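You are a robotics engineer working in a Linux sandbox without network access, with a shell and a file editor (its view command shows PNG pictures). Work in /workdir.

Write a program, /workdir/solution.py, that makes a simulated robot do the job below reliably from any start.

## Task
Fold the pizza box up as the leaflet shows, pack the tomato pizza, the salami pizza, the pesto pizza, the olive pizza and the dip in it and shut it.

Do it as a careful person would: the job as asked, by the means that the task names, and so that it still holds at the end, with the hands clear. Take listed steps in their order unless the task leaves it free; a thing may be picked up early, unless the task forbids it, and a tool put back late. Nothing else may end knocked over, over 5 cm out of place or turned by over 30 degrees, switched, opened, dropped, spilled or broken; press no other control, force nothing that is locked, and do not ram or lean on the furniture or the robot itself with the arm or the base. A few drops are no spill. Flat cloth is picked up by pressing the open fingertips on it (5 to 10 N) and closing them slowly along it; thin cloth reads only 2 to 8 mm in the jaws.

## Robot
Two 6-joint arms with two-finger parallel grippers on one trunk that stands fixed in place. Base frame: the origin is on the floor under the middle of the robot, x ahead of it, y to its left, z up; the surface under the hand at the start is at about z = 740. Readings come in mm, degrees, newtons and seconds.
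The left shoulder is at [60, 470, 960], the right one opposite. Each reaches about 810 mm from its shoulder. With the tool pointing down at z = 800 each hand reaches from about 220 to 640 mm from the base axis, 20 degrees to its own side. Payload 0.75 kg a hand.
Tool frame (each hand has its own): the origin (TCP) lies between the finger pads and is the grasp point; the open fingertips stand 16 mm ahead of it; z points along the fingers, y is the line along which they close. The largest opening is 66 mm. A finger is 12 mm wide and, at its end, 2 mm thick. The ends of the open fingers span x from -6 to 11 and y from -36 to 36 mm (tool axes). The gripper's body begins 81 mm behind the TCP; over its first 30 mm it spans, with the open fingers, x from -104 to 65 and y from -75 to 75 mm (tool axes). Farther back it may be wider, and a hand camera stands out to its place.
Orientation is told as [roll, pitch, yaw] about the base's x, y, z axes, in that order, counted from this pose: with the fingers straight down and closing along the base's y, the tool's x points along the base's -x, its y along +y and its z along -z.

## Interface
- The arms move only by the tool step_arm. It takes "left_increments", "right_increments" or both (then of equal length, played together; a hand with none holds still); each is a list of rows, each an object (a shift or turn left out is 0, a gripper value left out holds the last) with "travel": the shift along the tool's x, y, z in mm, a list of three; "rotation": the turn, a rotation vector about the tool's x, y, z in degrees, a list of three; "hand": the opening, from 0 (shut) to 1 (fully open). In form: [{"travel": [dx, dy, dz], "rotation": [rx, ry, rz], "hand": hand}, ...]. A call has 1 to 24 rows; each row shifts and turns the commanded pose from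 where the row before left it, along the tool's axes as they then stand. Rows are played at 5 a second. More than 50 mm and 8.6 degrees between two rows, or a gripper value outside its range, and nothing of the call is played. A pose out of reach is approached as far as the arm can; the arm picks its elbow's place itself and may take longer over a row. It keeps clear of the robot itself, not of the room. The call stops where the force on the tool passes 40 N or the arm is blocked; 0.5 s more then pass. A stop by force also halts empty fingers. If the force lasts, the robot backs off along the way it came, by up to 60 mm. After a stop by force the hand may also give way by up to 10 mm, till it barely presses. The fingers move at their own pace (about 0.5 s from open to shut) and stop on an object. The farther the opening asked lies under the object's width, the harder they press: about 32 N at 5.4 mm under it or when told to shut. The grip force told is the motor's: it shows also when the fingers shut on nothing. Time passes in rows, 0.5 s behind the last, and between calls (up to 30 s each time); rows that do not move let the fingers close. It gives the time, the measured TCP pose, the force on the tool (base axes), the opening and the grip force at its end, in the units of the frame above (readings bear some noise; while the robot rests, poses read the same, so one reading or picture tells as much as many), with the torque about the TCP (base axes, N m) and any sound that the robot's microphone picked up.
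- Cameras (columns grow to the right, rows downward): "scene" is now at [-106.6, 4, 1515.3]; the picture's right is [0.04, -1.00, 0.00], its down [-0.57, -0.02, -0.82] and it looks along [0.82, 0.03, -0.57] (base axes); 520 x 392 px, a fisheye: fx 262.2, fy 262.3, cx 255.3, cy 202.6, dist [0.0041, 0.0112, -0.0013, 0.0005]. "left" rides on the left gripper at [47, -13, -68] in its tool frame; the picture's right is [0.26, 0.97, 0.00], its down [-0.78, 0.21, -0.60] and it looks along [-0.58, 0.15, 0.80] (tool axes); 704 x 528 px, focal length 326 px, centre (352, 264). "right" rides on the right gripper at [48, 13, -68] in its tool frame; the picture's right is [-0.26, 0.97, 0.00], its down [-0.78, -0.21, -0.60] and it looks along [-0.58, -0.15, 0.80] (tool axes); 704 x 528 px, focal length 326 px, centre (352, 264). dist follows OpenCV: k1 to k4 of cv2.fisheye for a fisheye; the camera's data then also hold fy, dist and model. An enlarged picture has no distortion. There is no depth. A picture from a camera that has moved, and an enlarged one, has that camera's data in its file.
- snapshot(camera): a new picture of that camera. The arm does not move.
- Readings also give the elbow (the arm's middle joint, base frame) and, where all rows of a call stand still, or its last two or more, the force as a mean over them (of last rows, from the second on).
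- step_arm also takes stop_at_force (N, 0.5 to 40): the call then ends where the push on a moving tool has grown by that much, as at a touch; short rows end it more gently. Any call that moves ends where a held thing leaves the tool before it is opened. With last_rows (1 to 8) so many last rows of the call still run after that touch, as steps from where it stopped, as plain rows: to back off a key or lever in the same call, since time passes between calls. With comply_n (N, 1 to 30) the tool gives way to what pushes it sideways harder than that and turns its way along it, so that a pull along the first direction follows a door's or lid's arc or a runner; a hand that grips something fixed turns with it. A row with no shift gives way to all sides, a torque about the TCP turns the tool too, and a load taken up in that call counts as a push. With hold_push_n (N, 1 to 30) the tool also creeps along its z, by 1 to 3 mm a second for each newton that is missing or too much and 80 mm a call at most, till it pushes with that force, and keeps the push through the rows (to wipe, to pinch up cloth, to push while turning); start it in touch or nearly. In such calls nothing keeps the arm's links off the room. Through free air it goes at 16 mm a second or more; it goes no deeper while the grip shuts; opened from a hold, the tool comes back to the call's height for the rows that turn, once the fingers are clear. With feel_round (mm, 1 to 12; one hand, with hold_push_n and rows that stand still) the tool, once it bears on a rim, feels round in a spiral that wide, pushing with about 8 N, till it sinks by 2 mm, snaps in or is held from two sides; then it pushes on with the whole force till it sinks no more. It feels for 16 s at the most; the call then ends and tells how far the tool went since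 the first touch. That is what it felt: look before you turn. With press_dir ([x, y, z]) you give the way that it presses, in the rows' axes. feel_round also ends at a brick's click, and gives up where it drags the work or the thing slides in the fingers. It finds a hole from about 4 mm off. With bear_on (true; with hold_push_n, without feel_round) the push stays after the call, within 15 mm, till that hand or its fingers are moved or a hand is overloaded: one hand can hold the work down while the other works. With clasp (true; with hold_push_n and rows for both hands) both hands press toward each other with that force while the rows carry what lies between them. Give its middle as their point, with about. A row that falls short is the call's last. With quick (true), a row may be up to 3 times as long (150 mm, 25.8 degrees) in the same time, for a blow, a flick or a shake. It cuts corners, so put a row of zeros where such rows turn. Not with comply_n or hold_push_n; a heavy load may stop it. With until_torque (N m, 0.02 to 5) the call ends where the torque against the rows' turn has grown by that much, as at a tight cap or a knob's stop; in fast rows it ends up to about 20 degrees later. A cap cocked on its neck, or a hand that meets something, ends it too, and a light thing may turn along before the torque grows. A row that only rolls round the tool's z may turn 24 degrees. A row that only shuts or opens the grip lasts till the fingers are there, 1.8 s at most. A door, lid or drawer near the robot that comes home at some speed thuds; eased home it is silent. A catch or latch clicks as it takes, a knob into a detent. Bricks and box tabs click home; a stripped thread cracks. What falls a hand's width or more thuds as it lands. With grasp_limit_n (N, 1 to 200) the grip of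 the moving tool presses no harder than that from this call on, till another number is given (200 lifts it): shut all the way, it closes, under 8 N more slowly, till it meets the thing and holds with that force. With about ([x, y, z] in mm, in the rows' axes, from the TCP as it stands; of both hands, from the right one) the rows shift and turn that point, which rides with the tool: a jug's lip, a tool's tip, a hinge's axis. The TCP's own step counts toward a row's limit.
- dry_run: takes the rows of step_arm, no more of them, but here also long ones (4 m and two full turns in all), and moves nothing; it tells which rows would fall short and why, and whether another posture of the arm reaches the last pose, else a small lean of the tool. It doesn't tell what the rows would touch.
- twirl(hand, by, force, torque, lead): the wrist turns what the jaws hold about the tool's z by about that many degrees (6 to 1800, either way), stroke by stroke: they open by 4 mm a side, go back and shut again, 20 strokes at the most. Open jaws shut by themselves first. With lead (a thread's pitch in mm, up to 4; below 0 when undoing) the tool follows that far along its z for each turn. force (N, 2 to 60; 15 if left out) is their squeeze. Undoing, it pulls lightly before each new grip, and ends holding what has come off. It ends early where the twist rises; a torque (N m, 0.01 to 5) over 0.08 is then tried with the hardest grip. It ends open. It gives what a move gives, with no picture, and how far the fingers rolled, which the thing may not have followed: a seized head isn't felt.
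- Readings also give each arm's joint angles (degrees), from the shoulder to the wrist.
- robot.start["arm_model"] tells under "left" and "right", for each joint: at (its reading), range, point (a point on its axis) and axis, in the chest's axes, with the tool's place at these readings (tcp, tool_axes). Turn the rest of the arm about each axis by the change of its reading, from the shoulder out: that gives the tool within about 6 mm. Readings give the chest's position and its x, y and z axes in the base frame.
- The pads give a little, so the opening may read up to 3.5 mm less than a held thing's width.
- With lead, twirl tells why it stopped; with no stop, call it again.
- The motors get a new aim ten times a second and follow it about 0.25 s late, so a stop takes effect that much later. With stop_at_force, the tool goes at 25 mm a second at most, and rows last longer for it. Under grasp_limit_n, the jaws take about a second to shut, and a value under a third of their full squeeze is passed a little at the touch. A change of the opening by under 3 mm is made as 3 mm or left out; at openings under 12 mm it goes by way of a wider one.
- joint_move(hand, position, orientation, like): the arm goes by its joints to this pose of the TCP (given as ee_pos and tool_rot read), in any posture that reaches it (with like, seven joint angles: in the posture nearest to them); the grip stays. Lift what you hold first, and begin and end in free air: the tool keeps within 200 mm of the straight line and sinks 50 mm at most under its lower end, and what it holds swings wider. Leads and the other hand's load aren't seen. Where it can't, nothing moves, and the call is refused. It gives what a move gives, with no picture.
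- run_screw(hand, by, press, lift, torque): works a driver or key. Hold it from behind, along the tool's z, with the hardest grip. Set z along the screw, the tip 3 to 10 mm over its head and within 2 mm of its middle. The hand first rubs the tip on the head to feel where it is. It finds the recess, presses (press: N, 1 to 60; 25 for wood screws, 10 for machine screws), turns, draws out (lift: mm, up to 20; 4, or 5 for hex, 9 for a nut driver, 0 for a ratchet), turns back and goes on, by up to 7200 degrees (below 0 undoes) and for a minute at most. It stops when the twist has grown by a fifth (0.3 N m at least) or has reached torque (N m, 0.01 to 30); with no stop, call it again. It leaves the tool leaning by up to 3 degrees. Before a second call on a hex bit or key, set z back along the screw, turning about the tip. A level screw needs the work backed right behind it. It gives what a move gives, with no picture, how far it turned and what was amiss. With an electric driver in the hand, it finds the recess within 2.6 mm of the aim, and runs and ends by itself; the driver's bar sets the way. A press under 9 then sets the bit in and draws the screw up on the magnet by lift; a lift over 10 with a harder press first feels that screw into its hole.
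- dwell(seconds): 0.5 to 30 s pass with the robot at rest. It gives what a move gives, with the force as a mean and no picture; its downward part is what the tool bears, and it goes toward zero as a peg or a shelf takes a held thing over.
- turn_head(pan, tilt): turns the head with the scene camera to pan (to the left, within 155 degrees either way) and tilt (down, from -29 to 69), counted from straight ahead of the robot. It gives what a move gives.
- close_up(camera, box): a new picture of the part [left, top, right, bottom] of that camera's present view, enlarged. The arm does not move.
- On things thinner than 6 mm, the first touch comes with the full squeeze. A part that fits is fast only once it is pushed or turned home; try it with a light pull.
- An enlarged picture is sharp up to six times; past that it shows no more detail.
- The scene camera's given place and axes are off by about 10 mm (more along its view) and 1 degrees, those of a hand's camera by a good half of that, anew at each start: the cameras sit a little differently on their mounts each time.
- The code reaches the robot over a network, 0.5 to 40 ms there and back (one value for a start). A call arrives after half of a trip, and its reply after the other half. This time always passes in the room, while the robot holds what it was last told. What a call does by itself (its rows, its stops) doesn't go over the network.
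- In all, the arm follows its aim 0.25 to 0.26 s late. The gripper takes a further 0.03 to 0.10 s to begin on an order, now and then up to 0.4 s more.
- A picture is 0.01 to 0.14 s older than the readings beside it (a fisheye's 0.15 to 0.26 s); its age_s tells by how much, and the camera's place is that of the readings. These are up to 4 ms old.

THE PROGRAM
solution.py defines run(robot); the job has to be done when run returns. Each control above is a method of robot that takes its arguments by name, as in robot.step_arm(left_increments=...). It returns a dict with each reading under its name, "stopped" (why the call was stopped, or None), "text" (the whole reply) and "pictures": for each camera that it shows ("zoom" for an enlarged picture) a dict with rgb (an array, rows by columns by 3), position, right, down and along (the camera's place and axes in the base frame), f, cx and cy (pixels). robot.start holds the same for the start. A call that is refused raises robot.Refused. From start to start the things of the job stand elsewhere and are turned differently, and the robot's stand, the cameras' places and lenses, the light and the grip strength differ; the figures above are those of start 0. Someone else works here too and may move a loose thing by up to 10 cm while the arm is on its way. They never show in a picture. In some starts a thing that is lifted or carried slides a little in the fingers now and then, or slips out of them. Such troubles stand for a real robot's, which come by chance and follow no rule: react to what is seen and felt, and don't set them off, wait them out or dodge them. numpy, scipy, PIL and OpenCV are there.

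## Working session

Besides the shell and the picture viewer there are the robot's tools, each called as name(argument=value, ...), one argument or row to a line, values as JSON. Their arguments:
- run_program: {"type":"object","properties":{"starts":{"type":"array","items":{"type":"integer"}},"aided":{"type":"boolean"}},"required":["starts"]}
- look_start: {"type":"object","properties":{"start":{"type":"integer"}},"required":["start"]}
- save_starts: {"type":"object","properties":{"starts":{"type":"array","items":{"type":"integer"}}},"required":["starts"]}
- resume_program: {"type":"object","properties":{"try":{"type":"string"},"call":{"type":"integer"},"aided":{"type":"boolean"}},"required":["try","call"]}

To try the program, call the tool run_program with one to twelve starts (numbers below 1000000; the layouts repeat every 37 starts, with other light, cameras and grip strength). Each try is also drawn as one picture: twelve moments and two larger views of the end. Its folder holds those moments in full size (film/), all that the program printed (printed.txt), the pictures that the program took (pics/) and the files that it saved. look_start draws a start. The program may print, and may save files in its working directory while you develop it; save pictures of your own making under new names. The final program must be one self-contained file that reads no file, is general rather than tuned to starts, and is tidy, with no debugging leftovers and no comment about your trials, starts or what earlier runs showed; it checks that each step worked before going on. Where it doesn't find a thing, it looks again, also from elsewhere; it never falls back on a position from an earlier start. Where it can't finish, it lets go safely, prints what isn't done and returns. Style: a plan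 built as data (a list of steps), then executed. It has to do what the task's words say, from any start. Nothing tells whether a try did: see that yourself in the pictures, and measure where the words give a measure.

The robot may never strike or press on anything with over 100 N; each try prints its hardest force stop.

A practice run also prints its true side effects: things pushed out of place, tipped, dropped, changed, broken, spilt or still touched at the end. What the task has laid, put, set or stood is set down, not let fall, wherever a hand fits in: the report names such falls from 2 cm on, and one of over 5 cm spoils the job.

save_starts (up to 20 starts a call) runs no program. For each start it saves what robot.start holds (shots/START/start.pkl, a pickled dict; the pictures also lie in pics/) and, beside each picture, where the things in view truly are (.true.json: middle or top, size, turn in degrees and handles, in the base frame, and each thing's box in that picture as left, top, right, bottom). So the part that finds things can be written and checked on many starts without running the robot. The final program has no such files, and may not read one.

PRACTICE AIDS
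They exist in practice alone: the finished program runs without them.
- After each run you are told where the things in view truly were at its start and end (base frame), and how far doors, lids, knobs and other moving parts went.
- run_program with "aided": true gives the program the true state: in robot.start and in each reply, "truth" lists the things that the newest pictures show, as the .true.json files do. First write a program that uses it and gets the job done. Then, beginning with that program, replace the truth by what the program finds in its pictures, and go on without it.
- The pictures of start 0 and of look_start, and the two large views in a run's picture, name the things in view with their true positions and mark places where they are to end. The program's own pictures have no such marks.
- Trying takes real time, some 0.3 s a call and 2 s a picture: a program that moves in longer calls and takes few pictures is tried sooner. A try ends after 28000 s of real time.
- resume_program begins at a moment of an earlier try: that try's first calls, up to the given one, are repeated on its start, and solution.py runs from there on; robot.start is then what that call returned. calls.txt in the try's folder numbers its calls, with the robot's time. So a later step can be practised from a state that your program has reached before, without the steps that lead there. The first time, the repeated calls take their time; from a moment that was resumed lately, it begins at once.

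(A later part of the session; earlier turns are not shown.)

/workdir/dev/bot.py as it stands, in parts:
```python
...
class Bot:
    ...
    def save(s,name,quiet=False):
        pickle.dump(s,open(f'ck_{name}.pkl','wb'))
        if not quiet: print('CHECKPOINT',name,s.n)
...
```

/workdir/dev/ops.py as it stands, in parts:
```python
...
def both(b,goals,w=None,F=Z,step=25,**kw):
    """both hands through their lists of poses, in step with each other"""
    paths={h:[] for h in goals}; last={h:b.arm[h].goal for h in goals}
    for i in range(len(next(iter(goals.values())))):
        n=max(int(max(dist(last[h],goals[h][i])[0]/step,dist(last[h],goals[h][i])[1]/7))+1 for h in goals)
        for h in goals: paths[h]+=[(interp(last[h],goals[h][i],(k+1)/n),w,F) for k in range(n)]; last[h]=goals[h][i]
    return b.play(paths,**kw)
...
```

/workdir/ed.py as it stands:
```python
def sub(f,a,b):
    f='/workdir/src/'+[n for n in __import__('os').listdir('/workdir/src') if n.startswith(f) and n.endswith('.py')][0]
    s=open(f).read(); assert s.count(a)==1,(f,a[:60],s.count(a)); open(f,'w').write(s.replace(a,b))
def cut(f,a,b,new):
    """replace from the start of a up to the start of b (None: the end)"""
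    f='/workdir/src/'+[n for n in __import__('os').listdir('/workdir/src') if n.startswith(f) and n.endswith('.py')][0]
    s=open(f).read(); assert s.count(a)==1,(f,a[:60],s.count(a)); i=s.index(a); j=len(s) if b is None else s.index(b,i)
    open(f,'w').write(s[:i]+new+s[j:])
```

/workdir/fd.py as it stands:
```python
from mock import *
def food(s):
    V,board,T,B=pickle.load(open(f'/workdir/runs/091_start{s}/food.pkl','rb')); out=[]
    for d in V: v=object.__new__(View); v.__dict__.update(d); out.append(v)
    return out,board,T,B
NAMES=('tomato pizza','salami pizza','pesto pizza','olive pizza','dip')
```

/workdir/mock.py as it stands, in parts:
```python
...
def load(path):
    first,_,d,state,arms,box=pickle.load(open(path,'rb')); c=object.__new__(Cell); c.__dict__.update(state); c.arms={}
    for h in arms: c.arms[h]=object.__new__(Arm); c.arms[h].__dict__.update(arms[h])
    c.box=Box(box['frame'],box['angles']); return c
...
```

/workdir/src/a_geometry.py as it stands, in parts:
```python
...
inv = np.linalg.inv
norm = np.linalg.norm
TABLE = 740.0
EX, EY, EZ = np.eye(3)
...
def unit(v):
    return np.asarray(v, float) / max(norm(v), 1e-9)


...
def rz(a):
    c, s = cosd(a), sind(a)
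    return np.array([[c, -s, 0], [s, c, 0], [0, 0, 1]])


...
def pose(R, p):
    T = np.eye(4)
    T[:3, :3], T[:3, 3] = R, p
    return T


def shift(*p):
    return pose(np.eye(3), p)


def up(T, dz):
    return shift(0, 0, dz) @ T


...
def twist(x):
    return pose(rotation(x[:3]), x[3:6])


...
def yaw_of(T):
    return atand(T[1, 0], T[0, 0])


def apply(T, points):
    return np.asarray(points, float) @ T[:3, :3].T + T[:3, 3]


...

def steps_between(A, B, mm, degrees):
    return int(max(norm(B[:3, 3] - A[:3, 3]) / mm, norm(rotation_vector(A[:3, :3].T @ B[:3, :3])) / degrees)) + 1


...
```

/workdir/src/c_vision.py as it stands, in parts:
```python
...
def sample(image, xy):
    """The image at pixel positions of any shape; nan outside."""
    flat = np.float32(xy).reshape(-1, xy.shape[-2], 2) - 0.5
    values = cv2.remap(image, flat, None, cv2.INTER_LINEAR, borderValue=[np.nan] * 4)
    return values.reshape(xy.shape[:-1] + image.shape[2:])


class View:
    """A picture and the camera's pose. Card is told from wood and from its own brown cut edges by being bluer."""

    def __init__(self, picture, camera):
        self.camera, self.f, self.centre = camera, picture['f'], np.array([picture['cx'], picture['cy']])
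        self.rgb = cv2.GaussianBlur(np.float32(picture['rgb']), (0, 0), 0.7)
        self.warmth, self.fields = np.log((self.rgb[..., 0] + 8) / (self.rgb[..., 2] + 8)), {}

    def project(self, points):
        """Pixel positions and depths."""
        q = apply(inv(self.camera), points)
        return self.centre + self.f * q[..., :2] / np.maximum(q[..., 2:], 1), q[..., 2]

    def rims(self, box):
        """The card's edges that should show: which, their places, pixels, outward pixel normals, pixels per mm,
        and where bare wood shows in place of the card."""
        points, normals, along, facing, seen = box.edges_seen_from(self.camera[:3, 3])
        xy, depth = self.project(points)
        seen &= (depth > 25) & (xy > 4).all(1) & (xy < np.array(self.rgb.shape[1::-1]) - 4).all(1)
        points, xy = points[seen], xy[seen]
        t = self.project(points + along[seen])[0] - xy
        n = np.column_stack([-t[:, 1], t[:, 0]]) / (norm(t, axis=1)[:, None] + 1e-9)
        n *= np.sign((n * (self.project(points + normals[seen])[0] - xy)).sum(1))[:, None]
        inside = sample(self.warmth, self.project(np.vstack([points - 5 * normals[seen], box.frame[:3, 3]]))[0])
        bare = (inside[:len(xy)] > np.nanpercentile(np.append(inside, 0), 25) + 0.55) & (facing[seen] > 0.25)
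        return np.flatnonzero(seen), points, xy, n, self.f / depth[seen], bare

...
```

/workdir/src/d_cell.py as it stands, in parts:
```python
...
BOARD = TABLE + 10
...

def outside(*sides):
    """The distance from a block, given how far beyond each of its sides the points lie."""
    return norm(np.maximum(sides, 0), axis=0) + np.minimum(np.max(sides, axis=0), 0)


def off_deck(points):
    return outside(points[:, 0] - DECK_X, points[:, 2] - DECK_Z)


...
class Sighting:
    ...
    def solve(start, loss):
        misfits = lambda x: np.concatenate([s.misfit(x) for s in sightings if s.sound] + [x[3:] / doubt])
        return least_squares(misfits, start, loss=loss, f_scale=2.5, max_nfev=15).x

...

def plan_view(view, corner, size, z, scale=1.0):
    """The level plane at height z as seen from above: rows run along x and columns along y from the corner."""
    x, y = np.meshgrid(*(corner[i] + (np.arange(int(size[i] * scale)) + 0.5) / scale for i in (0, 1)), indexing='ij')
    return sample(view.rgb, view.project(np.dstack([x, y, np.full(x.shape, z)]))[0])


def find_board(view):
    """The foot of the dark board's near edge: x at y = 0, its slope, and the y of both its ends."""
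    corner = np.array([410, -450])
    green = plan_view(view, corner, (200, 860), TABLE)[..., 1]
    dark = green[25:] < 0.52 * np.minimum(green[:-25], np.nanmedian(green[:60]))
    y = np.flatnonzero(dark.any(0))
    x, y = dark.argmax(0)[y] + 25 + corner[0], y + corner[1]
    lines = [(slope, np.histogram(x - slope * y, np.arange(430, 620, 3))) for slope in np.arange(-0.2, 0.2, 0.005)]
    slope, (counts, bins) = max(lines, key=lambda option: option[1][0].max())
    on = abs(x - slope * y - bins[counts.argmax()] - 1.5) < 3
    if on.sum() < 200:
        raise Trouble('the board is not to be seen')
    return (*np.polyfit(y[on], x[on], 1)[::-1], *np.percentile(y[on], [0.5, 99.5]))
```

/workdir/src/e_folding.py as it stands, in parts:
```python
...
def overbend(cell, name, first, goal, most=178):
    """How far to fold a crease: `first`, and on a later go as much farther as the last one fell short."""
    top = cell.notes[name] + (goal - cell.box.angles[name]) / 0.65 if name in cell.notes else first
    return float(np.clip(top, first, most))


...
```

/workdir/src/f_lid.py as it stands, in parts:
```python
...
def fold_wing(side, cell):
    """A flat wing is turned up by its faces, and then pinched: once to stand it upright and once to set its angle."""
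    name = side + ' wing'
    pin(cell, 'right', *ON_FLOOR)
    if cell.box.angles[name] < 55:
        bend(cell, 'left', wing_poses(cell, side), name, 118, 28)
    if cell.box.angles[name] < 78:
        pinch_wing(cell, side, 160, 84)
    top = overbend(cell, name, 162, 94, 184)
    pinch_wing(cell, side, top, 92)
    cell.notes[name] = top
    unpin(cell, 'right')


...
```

```bash
cd /workdir && cat > e2.py <<'EOF'
from ed import *
sub('f',"overbend(cell, name, 162, 94, 184)","overbend(cell, name, 167, 91, 184)")
cut('d','def plan_view(view, corner','def find_board','')
sub('d',"""    corner = np.array([410, -450])
    green = plan_view(view, corner, (200, 860), TABLE)[..., 1]
""","""    corner, half = np.array([410, -450]), np.array([100, 430])
    green = view.colours(shift(*(corner + half), TABLE), level_grid(half, 1))[..., 1]
""")
sub('c','''class View:
''','''def level_grid(half, step):
    """Points of a rectangle about the origin: rows run along x and columns along y."""
    return np.stack(np.meshgrid(*(np.arange(step / 2 - h, h, step) for h in half), 0, indexing='ij'), -1)[:, :, 0]


class View:
''')
sub('c','''    def rims(self, box):''','''    def colours(self, frame, grid):
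        xy, depth = self.project(apply(frame, grid))
        return sample(self.rgb, np.where(depth[..., None] > 20, np.clip(xy, -9, 9999), -9))

    def rims(self, box):''')
open('/workdir/src/c_vision.py','a').write('''

# ---------------------------------------------------------------------------- the food

def tints(rgb):
    """How green and how bright; a change of light only adds to both."""
    logs = np.log(np.float32(rgb) + 8)
    return np.dstack([logs[..., 1] - logs[..., 0], logs[..., 1]])


class Food:
    """A piece of food, known by a sketch of its top. Its frame lies under its middle, with x along its long side."""
    HALF = np.array([32, 26])
    GRID = level_grid(HALF, 1)

    def __init__(self, half, top, rim, ground, spots, weights=(1, 1)):
        self.half, self.top, self.weights = np.array(half), top, np.float32(weights)
        sketch = np.where((abs(self.GRID[..., :2]) < self.HALF - 2).all(2)[..., None], ground, rim)
        for middles, radius, colour in spots:
            sketch[norm(self.GRID[..., None, :2] - middles, axis=3).min(2) < radius] = colour
        self.sketch = self.pattern(cv2.GaussianBlur(np.float32(sketch), (0, 0), 1.2))

    def pattern(self, rgb):
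        values = tints(rgb) * self.weights
        known = np.isfinite(values)
        return np.float32(np.nan_to_num(values - np.nansum(values, axis=(0, 1)) / (known.sum((0, 1)) + 1e-6)))

    def search(self, view, middle, reach):
        """The frame within reach of the middle where the view is most like the sketch."""
        small, grid = cv2.resize(self.sketch, None, fx=0.5, fy=0.5), level_grid(self.HALF + reach, 2) + self.top * EZ
        found = []
        for yaw in range(0, 360, 10):
            seen = self.pattern(view.colours(pose(rz(yaw), middle), grid))
            clear = cv2.matchTemplate(seen, small, cv2.TM_CCOEFF) > 0.35 * norm(small) ** 2
            likeness = np.pad(clear * cv2.matchTemplate(seen, small, cv2.TM_CCOEFF_NORMED), 0)
            at = np.unravel_index(likeness.argmax(), likeness.shape)
            found.append((likeness[at], pose(rz(yaw), middle) @ shift(*(2 * np.array(at) - reach), 0)))
        return max(found, key=lambda f: f[0])[1]

    def fit(self, view, frame, loose):
        """The frame drawn onto the picture, and the likeness there. `loose` gives the doubt in its turns and shifts."""
        def misfit(x):
            seen = self.pattern(view.colours(up(frame, 0) @ twist(x), self.GRID + self.top * EZ))
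            return np.append(unit(seen) - unit(self.sketch), 0.03 * x / loose)

        x = np.zeros(6)
        for _ in range(10):
            slopes = np.column_stack([misfit(x + d) - misfit(x - d) for d in 0.5 * np.eye(6)])
            x -= np.linalg.lstsq(slopes, misfit(x), rcond=None)[0]
        return frame @ twist(x), 1 - min(norm(misfit(x)[:-6]) ** 2 / 2, 1)


def pizza(sauce, topping, radius):
    cheese = [(-19, -12), (1, -13), (19, -10), (-18, 13), (0, 11.5), (20, 13)]
    toppings = [(0, -9.7), (-16, 9.2), (13.7, 12)]
    return Food((32, 26), 16.5, (150, 125, 90), sauce, [(cheese, 6.7, (145, 125, 95)), (toppings, radius, topping)])


FOOD = {'tomato pizza': pizza((117, 39, 28), (47, 80, 33), 5.3),
        'salami pizza': pizza((123, 48, 30), (90, 30, 30), 11.5),
        'pesto pizza': pizza((59, 85, 38), (59, 85, 38), 0),
        'olive pizza': pizza((141, 125, 72), (37, 32, 30), 5),
        'dip': Food((23, 23), 27, (70, 62, 55), (70, 62, 55), [([(0, 0)], 23, (31, 68, 43)), ([(0, 0)], 9, (80, 100, 85))], (1, 0))}
''')
EOF
python3 e2.py; cat > t25.py <<'EOF'
from fd import *
for s in (0,1,4,7,9,12,14,18):
    V,board,T,B=food(s); e,sl,r,l=board; y=(r+l)/2; t0=time.time()
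    assert np.allclose(find_board(V[0]),board)
    for k in (0,1):
        out=[]
        for n,f in FOOD.items():
            F=f.search(V[k],[e+sl*y+40,y,BOARD],260); F,sc=f.fit(V[k],F,(.01,.01,20,20,20,.01))
            out.append(f"{n[:3]} {sc:.2f} {F[:2,3]-T[n]['centre'][:2]} {(yaw_of(F)-T[n]['yaw']+180)%360-180:.0f}")
        print(s,k,' | '.join(out),f'{time.time()-t0:.0f}s')
    # false matches: blank out the true item
    out=[]
    for n,f in FOOD.items():
        v=object.__new__(View); v.__dict__.update(V[1].__dict__); v.rgb=v.rgb.copy(); xy=v.project(np.array(T[n]['centre'],float))[0].astype(int)
        cv2.circle(v.rgb,tuple(map(int,xy)),42,(50,35,30),-1)
        F=f.search(v,[e+sl*y+40,y,BOARD],260); F,sc=f.fit(v,F,(.01,.01,20,20,20,.01)); out.append(f'{n[:3]} {sc:.2f} {F[:2,3]}')
    print('   false',' | '.join(out))
EOF
python3 t25.py
```

```text
0 0 tom 0.60 [-4.01  0.24] 1 | sal 0.74 [-2.17  0.44] -1 | pes 0.42 [-2.68  0.95] 1 | oli 0.66 [-1.05 -0.01] 0 | dip 0.92 [-1.37  1.42] -174 5s
0 1 tom 0.72 [-3.77  0.68] 1 | sal 0.76 [-2.46  0.82] -0 | pes 0.55 [-2.51  1.4 ] 1 | oli 0.75 [-0.91  0.49] 1 | dip 0.94 [-1.33  1.46] 8 9s
   false tom 0.34 [584.39  67.53] | sal 0.46 [ 539.23 -229.89] | pes 0.21 [639.91 187.79] | oli 0.35 [564.07 190.29] | dip 0.50 [ 345.48 -286.  ]
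1 0 tom 0.66 [-1.15  0.6 ] 1 | sal 0.76 [-0.59 -0.47] -1 | pes 0.42 [-1.31  0.1 ] 1 | oli 0.66 [-0.42 -0.07] 0 | dip 0.93 [-1.08  0.91] -11 4s
1 1 tom 0.75 [-0.73  1.02] 1 | sal 0.77 [-0.29  0.21] -0 | pes 0.53 [-0.73  0.73] 1 | oli 0.71 [-0.3  0.8] 1 | dip 0.94 [-0.52  1.3 ] 150 9s
   false tom 0.35 [574.34 -52.16] | sal 0.47 [547.74  76.3 ] | pes 0.24 [ 626.82 -352.15] | oli 0.47 [ 369.03 -223.66] | dip 0.50 [ 343.15 -409.  ]
4 0 tom 0.63 [-2.31  0.82] 0 | sal 0.74 [-0.57  0.67] -2 | pes 0.49 [-1.48  0.99] 0 | oli 0.72 [-0.64  0.72] 0 | dip 0.93 [-0.84  1.7 ] 176 4s
4 1 tom 0.72 [-1.96  1.18] 1 | sal 0.75 [-0.57  1.06] -1 | pes 0.58 [-1.1   1.32] 0 | oli 0.76 [-0.47  1.28] 0 | dip 0.94 [-0.77  1.96] 180 8s
   false tom 0.39 [510.95 113.63] | sal 0.47 [ 482.82 -194.54] | pes 0.19 [561.28 218.82] | oli 0.49 [ 368.91 -177.53] | dip 0.50 [ 275.34 -240.  ]
7 0 tom 0.64 [-0.11 -0.45] 0 | sal 0.73 [-0.51 -0.31] -2 | pes 0.44 [-1.65 -0.02] 1 | oli 0.75 [-0.97 -0.92] 0 | dip 0.93 [-0.98  0.2 ] -175 4s
7 1 tom 0.72 [-0.09 -0.2 ] 1 | sal 0.76 [-0.82 -0.17] -1 | pes 0.55 [-1.58  0.18] 0 | oli 0.80 [-1.03 -0.62] -0 | dip 0.94 [-1.14 -0.  ] -177 8s
   false tom 0.37 [510.54 168.24] | sal 0.46 [499.88  19.08] | pes 0.19 [552.17 294.  ] | oli 0.50 [880.42 155.94] | dip 0.50 [ 281.64 -185.  ]
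9 0 tom 0.61 [-0.87 -2.13] 0 | sal 0.71 [ 0.19 -2.5 ] -2 | pes 0.41 [-2.53 -1.77] 1 | oli 0.61 [-1.46 -2.2 ] -1 | dip 0.93 [-3.34 -0.97] -11 4s
9 1 tom 0.74 [-0.37 -1.78] 0 | sal 0.77 [ 0.16 -1.79] -1 | pes 0.53 [-1.92 -1.36] 0 | oli 0.71 [-0.93 -1.57] -0 | dip 0.94 [-2.9  -0.89] 160 9s
   false tom 0.33 [547.92 -73.51] | sal 0.47 [524.8   54.24] | pes 0.23 [ 592.02 -375.56] | oli 0.48 [ 923.41 -269.84] | dip 0.50 [ 314.77 -428.  ]
12 0 tom 0.71 [2.03 1.83] 1 | sal 0.86 [0.78 2.77] -1 | pes 0.52 [0.24 2.07] 1 | oli 0.49 [-302.67 -211.2 ] 165 | dip 0.91 [-3.81  1.99] 13 5s
12 1 tom 0.76 [2.03 2.23] 1 | sal 0.88 [0.58 2.96] -0 | pes 0.60 [0.12 2.29] 1 | oli 0.59 [1.   1.62] 2 | dip 0.92 [-3.93  2.23] -167 10s
   false tom 0.43 [ 562.77 -128.  ] | sal 0.47 [545.05 177.76] | pes 0.21 [607.25 166.48] | oli 0.49 [ 364.71 -120.66] | dip 0.50 [ 301.35 -293.  ]
14 0 tom 0.56 [-0.26 -2.61] 0 | sal 0.72 [-0.32 -3.2 ] -2 | pes 0.40 [-1.78 -2.69] 1 | oli 0.68 [-2.36 -2.56] 0 | dip 0.92 [-3.52 -1.3 ] 164 4s
14 1 tom 0.70 [ 0.53 -2.03] 1 | sal 0.74 [-0.18 -2.76] -1 | pes 0.54 [-1.   -2.25] 0 | oli 0.76 [-1.62 -2.08] -0 | dip 0.94 [-2.99 -1.01] -170 9s
   false tom 0.33 [594.76 131.18] | sal 0.46 [629.32  76.62] | pes 0.21 [ 617.93 -167.51] | oli 0.48 [965.72  11.56] | dip 0.50 [ 354.88 -222.  ]
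18 0 tom 0.62 [-1.02 -0.88] 0 | sal 0.73 [ 0.03 -0.87] -1 | pes 0.39 [-1.67  0.04] 1 | oli 0.62 [-0.78 -0.8 ] -1 | dip 0.93 [-1.6   0.95] -14 4s
18 1 tom 0.74 [-0.58 -0.69] 1 | sal 0.77 [-0.01 -0.43] -1 | pes 0.52 [-1.1   0.26] 0 | oli 0.71 [-0.36 -0.49] -0 | dip 0.94 [-1.39  0.74] 165 9s
   false tom 0.36 [506.05 -52.53] | sal 0.47 [474.65  74.72] | pes 0.23 [ 545.13 -352.28] | oli 0.46 [ 295.46 -248.95] | dip 0.50 [ 279.65 -407.5 ]
```

```bash
cd /workdir && cat > t26.py <<'EOF'
from fd import *
mean=pickle.load(open('/tmp/mean.pkl','rb'))
C={'tomato pizza':(159,118),'salami pizza':(157.5,121.5),'pesto pizza':(152,127),'olive pizza':(155,131.5)}
G=level_grid((29,23),1)
ims=[]
for n,c in C.items():
    real=sample(np.float32(mean[n]*135),G[...,:2]*4+c)
    def draw_(p,soft=1.0):
        cols=p[:9].reshape(3,3); sp=p[9:].reshape(-1,3); im=np.ones(G.shape)*cols[0]
        for i,(x,y,r) in enumerate(sp):
            a=1/(1+np.exp((np.hypot(G[...,0]-x,G[...,1]-y)-r)/0.6))[...,None]; im=im*(1-a)+a*cols[1 if i<6 else 2]
        return im
    init={'tomato pizza':((117,39,28),(47,80,33),5.3),'salami pizza':((123,48,30),(90,30,30),11.5),'pesto pizza':((59,85,38),(59,85,38),0),'olive pizza':((141,125,72),(37,32,30),5)}[n]
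    cheese=[(-19,-12),(1,-13),(19,-10),(-18,13),(0,11.5),(20,13)]; top=[(0,-9.7),(-16,9.2),(13.7,12)]
    p0=np.r_[init[0],(145,125,95),init[1],np.ravel([(*c_,6.7) for c_ in cheese]+([(*t,init[2]) for t in top] if init[2] else []))].astype(float)
    f=lambda p:np.r_[(tints(draw_(p)).astype(float)-tints(real)).ravel(),0.01*(p-p0)]
    cor=lambda p:(lambda a,b:np.sum(unit(a-a.mean((0,1)))*unit(b-b.mean((0,1)))))(tints(draw_(p)),tints(real))
    p=least_squares(f,p0+1e-2,diff_step=1e-2).x
    print(n,cor(p0),cor(p)); print(p[:9].round(),p[9:].reshape(-1,3).round(1).tolist()); ims.append(np.vstack([real,draw_(p)]))
Image.fromarray(np.clip(np.hstack(ims)*1.5,0,255).astype(np.uint8)).resize((46*4*5,58*2*5),3).save('m.png')
EOF
python3 t26.py
```

```text
tomato pizza 0.8321288712865567 0.9268539679445521
[110.  40.  28. 139. 116.  95.  49.  73.  33.] [[-18.4, -13.2, 6.9], [1.6, -13.8, 6.8], [17.8, -10.3, 5.9], [-18.0, 13.7, 8.8], [-1.0, 11.7, 6.5], [20.8, 16.4, 6.2], [-0.3, -9.7, 5.7], [-15.2, 8.5, 5.4], [14.1, 11.6, 5.9]]
salami pizza 0.8315669474465095 0.952275511125851
[113.  47.  30. 150. 131.  95.  90.  32.  30.] [[-19.7, -8.3, 7.5], [2.1, -11.4, 0.6], [20.2, -10.3, 5.3], [-22.9, 16.2, 2.6], [0.3, 12.3, 7.1], [19.8, 8.2, 5.1], [0.3, -8.3, 12.1], [-16.5, 9.4, 11.5], [13.3, 11.6, 11.5]]
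pesto pizza 0.7135652795531877 0.8813493348789688
[ 63.  83.  38. 144. 123.  95.  59.  85.  38.] [[-16.7, -14.0, 4.3], [1.3, -11.6, 6.4], [19.5, -9.9, 7.4], [-18.7, 11.5, 7.1], [1.4, 11.1, 8.4], [18.5, 10.0, 7.5]]
olive pizza 0.949822066442053 0.9717994763258403
[148. 128.  72. 142. 117.  95.  37.  33.  30.] [[-21.1, -9.9, 1.4], [-2.7, -11.4, 7.9], [21.9, -9.4, -0.1], [-12.3, 6.5, 8.7], [-0.7, 15.4, 8.7], [15.0, 10.0, 8.3], [0.3, -9.0, 4.8], [-15.7, 9.1, 5.0], [14.0, 12.3, 5.3]]
```

```bash
cd /workdir && cat > e3.py <<'EOF'
from ed import *
cut('c','class Food:',None,'''class Food:
    """A piece of food, known by a sketch of its top. Its frame lies under its middle, with x along its long side."""

    def __init__(self, half, top, ground, spots, round_=False):
        self.half, self.top, self.round = np.array(half), top, round_
        self.extent, self.weights = self.half + (5 if round_ else -3), np.float32([1, not round_])
        self.grid = level_grid(self.extent, 1) + top * EZ
        sketch = np.full(self.grid.shape, ground, np.float32)
        for colour, circles in spots.items():
            for x, y, radius in circles:
                sketch[norm(self.grid - [x, y, top], axis=2) < radius] = colour
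        self.sketch = self.pattern(cv2.GaussianBlur(sketch, (0, 0), 1.2))

    def pattern(self, rgb):
        values = tints(rgb) * self.weights
        return np.float32(np.nan_to_num(values - np.nansum(values, axis=(0, 1)) / (np.isfinite(values).sum((0, 1)) + 1e-6)))

    def search(self, view, middle, reach):
        """The frame within reach of the middle where the view is most like the sketch."""
        small, grid = cv2.resize(self.sketch, None, fx=0.5, fy=0.5), level_grid(self.extent + reach, 2) + self.top * EZ
        found = []
        for frame in (pose(rz(yaw), middle) for yaw in range(0, 10 if self.round else 360, 10)):
            seen = self.pattern(view.colours(frame, grid))
            clear = cv2.matchTemplate(seen, small, cv2.TM_CCOEFF) > 0.35 * norm(small) ** 2
            likeness = clear * cv2.matchTemplate(seen, small, cv2.TM_CCOEFF_NORMED)
            at = np.unravel_index(likeness.argmax(), likeness.shape)
            found.append((likeness[at], frame @ shift(*(2 * np.array(at) - reach), 0)))
        return max(found, key=lambda f: f[0])[1]

    def fit(self, view, frame, loose):
        """The frame drawn onto the picture, and the likeness there. `loose` gives the doubt in its turns and shifts."""
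        def seen(x):
            return unit(self.pattern(view.colours(frame @ twist(x), self.grid))).ravel()

        x, sketch, prior = np.zeros(6), unit(self.sketch).ravel(), np.diag(0.03 / np.array(loose)) ** 2
        for _ in range(12):
            J = np.column_stack([seen(x + d) - seen(x - d) for d in 0.5 * np.eye(6)])
            x -= np.linalg.solve(J.T @ J + prior, J.T @ (seen(x) - sketch) + prior @ x)
        return frame @ twist(x), seen(x) @ sketch

    def distance(self, frame, points):
        """How far each point is from this food when it lies at the frame."""
        p = apply(inv(frame), points)
        sides = [norm(p[:, :2], axis=1) - self.half[0]] if self.round else (abs(p[:, :2]) - self.half).T
        return outside(*sides, p[:, 2] - self.top - 2)


CHEESE, BASIL, SALAMI, OLIVE = (144, 123, 95), (49, 73, 33), (90, 32, 30), (37, 33, 30)
PIZZA = partial(Food, (32, 26), 16.5)
FOOD = {
    'tomato pizza': PIZZA((110, 40, 28), {
        CHEESE: [(-18.5, -13, 7), (1.5, -14, 7), (18, -10.5, 6), (-18, 13.5, 9), (-1, 11.5, 6.5), (21, 16.5, 6)],
        BASIL: [(0, -9.5, 5.5), (-15, 8.5, 5.5), (14, 11.5, 6)]}),
    'salami pizza': PIZZA((113, 47, 30), {
        CHEESE: [(-19.5, -8.5, 7.5), (20, -10.5, 5.5), (0.5, 12.5, 7)], SALAMI: [(0, -9, 12), (-16.5, 9.5, 11.5), (13.5, 11.5, 11.5)]}),
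    'pesto pizza': PIZZA((63, 83, 38), {
        CHEESE: [(-16.5, -14, 4.5), (1.5, -11.5, 6.5), (19.5, -10, 7.5), (-18.5, 11.5, 7), (1.5, 11, 8.5), (18.5, 10, 7.5)]}),
    'olive pizza': PIZZA((146, 126, 80), {OLIVE: [(0.5, -9, 5), (-15.5, 9, 5), (14, 12.5, 5.5)]}),
    'dip': Food((23, 23), 27, (70, 62, 55), {(31, 68, 43): [(0, 0, 23)], (80, 100, 85): [(0, 0, 9)]}, round_=True)}
''')
cut('d','def outside(*sides):','def off_deck','')
sub('a','''def steps_between(''','''def outside(*sides):
    """The distance from a block, given how far beyond each of its sides the points lie."""
    return norm(np.maximum(sides, 0), axis=0) + np.minimum(np.max(sides, axis=0), 0)


def steps_between(''')
EOF
python3 e3.py; python3 t25.py
```

```text
0 0 tom 0.87 [-3.28  0.39] -0 | sal 0.91 [-2.1   0.94] 0 | pes 0.80 [-1.33  1.47] -0 | oli 0.92 [-0.28  0.52] -0 | dip 0.92 [-1.44  1.47] 91 4s
0 1 tom 0.93 [-3.22  0.78] -0 | sal 0.95 [-2.24  1.2 ] 0 | pes 0.88 [-1.07  1.77] -0 | oli 0.97 [0.1  0.88] -0 | dip 0.93 [-1.36  1.46] 91 8s
   false tom 0.42 [585.4   67.67] | sal 0.56 [606.33 190.83] | pes 0.27 [ 612.21 -119.07] | oli 0.38 [563.98 191.39] | dip 0.00 [ 345.48 -286.  ]
1 0 tom 0.88 [-0.66  0.44] -0 | sal 0.92 [-0.69 -0.27] 0 | pes 0.82 [ 0.01 -0.01] 0 | oli 0.94 [ 0.12 -0.27] -0 | dip 0.92 [-1.11  0.93] 88 4s
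1 1 tom 0.93 [-0.32  0.79] 0 | sal 0.95 [-0.43  0.14] 0 | pes 0.88 [0.62 0.55] 0 | oli 0.96 [0.71 0.43] -0 | dip 0.93 [-0.54  1.33] 85 7s
   false tom 0.41 [575.22 -51.85] | sal 0.54 [584.97  73.13] | pes 0.35 [ 630.58 -369.49] | oli 0.47 [ 379.38 -222.28] | dip 0.00 [ 343.15 -409.  ]
4 0 tom 0.88 [-1.64  0.92] -0 | sal 0.93 [-0.29  1.01] -0 | pes 0.83 [-0.01  1.49] -1 | oli 0.92 [0.06 1.39] -1 | dip 0.92 [-0.88  1.76] 89 3s
4 1 tom 0.93 [-1.39  1.31] -0 | sal 0.94 [-0.15  1.37] -0 | pes 0.87 [0.35 1.81] -1 | oli 0.94 [0.48 1.81] -1 | dip 0.93 [-0.79  1.98] 91 7s
   false tom 0.40 [511.82 113.89] | sal 0.53 [485.93 -26.01] | pes 0.29 [546.94 -71.58] | oli 0.48 [ 364.91 -166.76] | dip 0.00 [ 275.34 -240.  ]
7 0 tom 0.89 [ 0.57 -0.25] -1 | sal 0.93 [-0.21  0.13] -0 | pes 0.83 [-0.34  0.52] -0 | oli 0.95 [-0.16 -0.34] -1 | dip 0.92 [-1.02  0.23] 86 4s
7 1 tom 0.93 [0.53 0.03] -1 | sal 0.95 [-0.43  0.29] -0 | pes 0.89 [-0.21  0.73] -0 | oli 0.97 [-0.07 -0.16] -1 | dip 0.93 [-1.16  0.  ] 88 8s
   false tom 0.41 [511.43 168.63] | sal 0.54 [495.95  25.67] | pes 0.29 [559.07 -13.74] | oli 0.49 [880.83  36.62] | dip 0.00 [ 282.65 -185.71]
9 0 tom 0.85 [-0.26 -2.33] -1 | sal 0.90 [ 0.24 -2.27] -0 | pes 0.82 [-1.09 -1.95] -0 | oli 0.91 [-0.8  -2.51] -1 | dip 0.92 [-3.37 -0.95] 84 4s
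9 1 tom 0.93 [ 0.11 -2.  ] -1 | sal 0.95 [ 0.32 -1.9 ] -0 | pes 0.89 [-0.48 -1.52] -1 | oli 0.96 [-0.04 -2.04] -1 | dip 0.93 [-2.92 -0.88] 86 7s
   false tom 0.40 [548.89 -73.31] | sal 0.54 [562.49  51.74] | pes 0.34 [ 591.71 -395.48] | oli 0.48 [ 923.29 -269.36] | dip 0.00 [ 314.77 -428.  ]
12 0 tom 0.88 [2.5  1.73] 0 | sal 0.91 [2.08 2.65] 0 | pes 0.81 [-0.16  1.66] 0 | oli 0.78 [0.77 1.6 ] 1 | dip 0.90 [-3.75  1.95] -85 3s
12 1 tom 0.91 [2.79 1.99] 0 | sal 0.93 [2.07 2.67] 0 | pes 0.88 [0.11 2.05] 0 | oli 0.81 [1.04 1.95] 0 | dip 0.91 [-3.91  2.23] -87 7s
   false tom 0.38 [609.48  55.38] | sal 0.57 [ 519.06 -178.88] | pes 0.26 [629.29 151.46] | oli 0.49 [ 360.81 -109.66] | dip 0.00 [ 301.35 -293.  ]
14 0 tom 0.85 [ 0.44 -2.36] -1 | sal 0.90 [-0.17 -2.62] -0 | pes 0.79 [-0.41 -2.13] -1 | oli 0.91 [-1.52 -1.85] -1 | dip 0.92 [-3.55 -1.2 ] 94 4s
14 1 tom 0.93 [ 1.04 -1.92] -1 | sal 0.95 [ 0.11 -2.29] -0 | pes 0.89 [ 0.29 -1.69] -1 | oli 0.96 [-0.64 -1.26] -1 | dip 0.93 [-3.01 -1.  ] 93 7s
   false tom 0.40 [595.83 131.24] | sal 0.54 [561.24  -8.57] | pes 0.26 [620.84 -55.9 ] | oli 0.49 [965.82  12.13] | dip 0.00 [ 354.88 -222.  ]
18 0 tom 0.85 [-0.38 -1.11] -1 | sal 0.90 [ 0.03 -0.79] 0 | pes 0.80 [-0.19  0.06] -0 | oli 0.92 [ 0.07 -1.1 ] -1 | dip 0.92 [-1.63  0.97] 81 4s
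18 1 tom 0.93 [-0.12 -0.92] -0 | sal 0.94 [ 0.11 -0.55] -0 | pes 0.89 [0.23 0.17] -0 | oli 0.96 [ 0.6 -0.9] -1 | dip 0.93 [-1.4   0.77] 82 7s
   false tom 0.39 [507.05 -52.29] | sal 0.54 [510.99  73.41] | pes 0.31 [ 577.07 -366.1 ] | oli 0.45 [ 299.14 -259.88] | dip 0.00 [ 279.65 -407.5 ]
```

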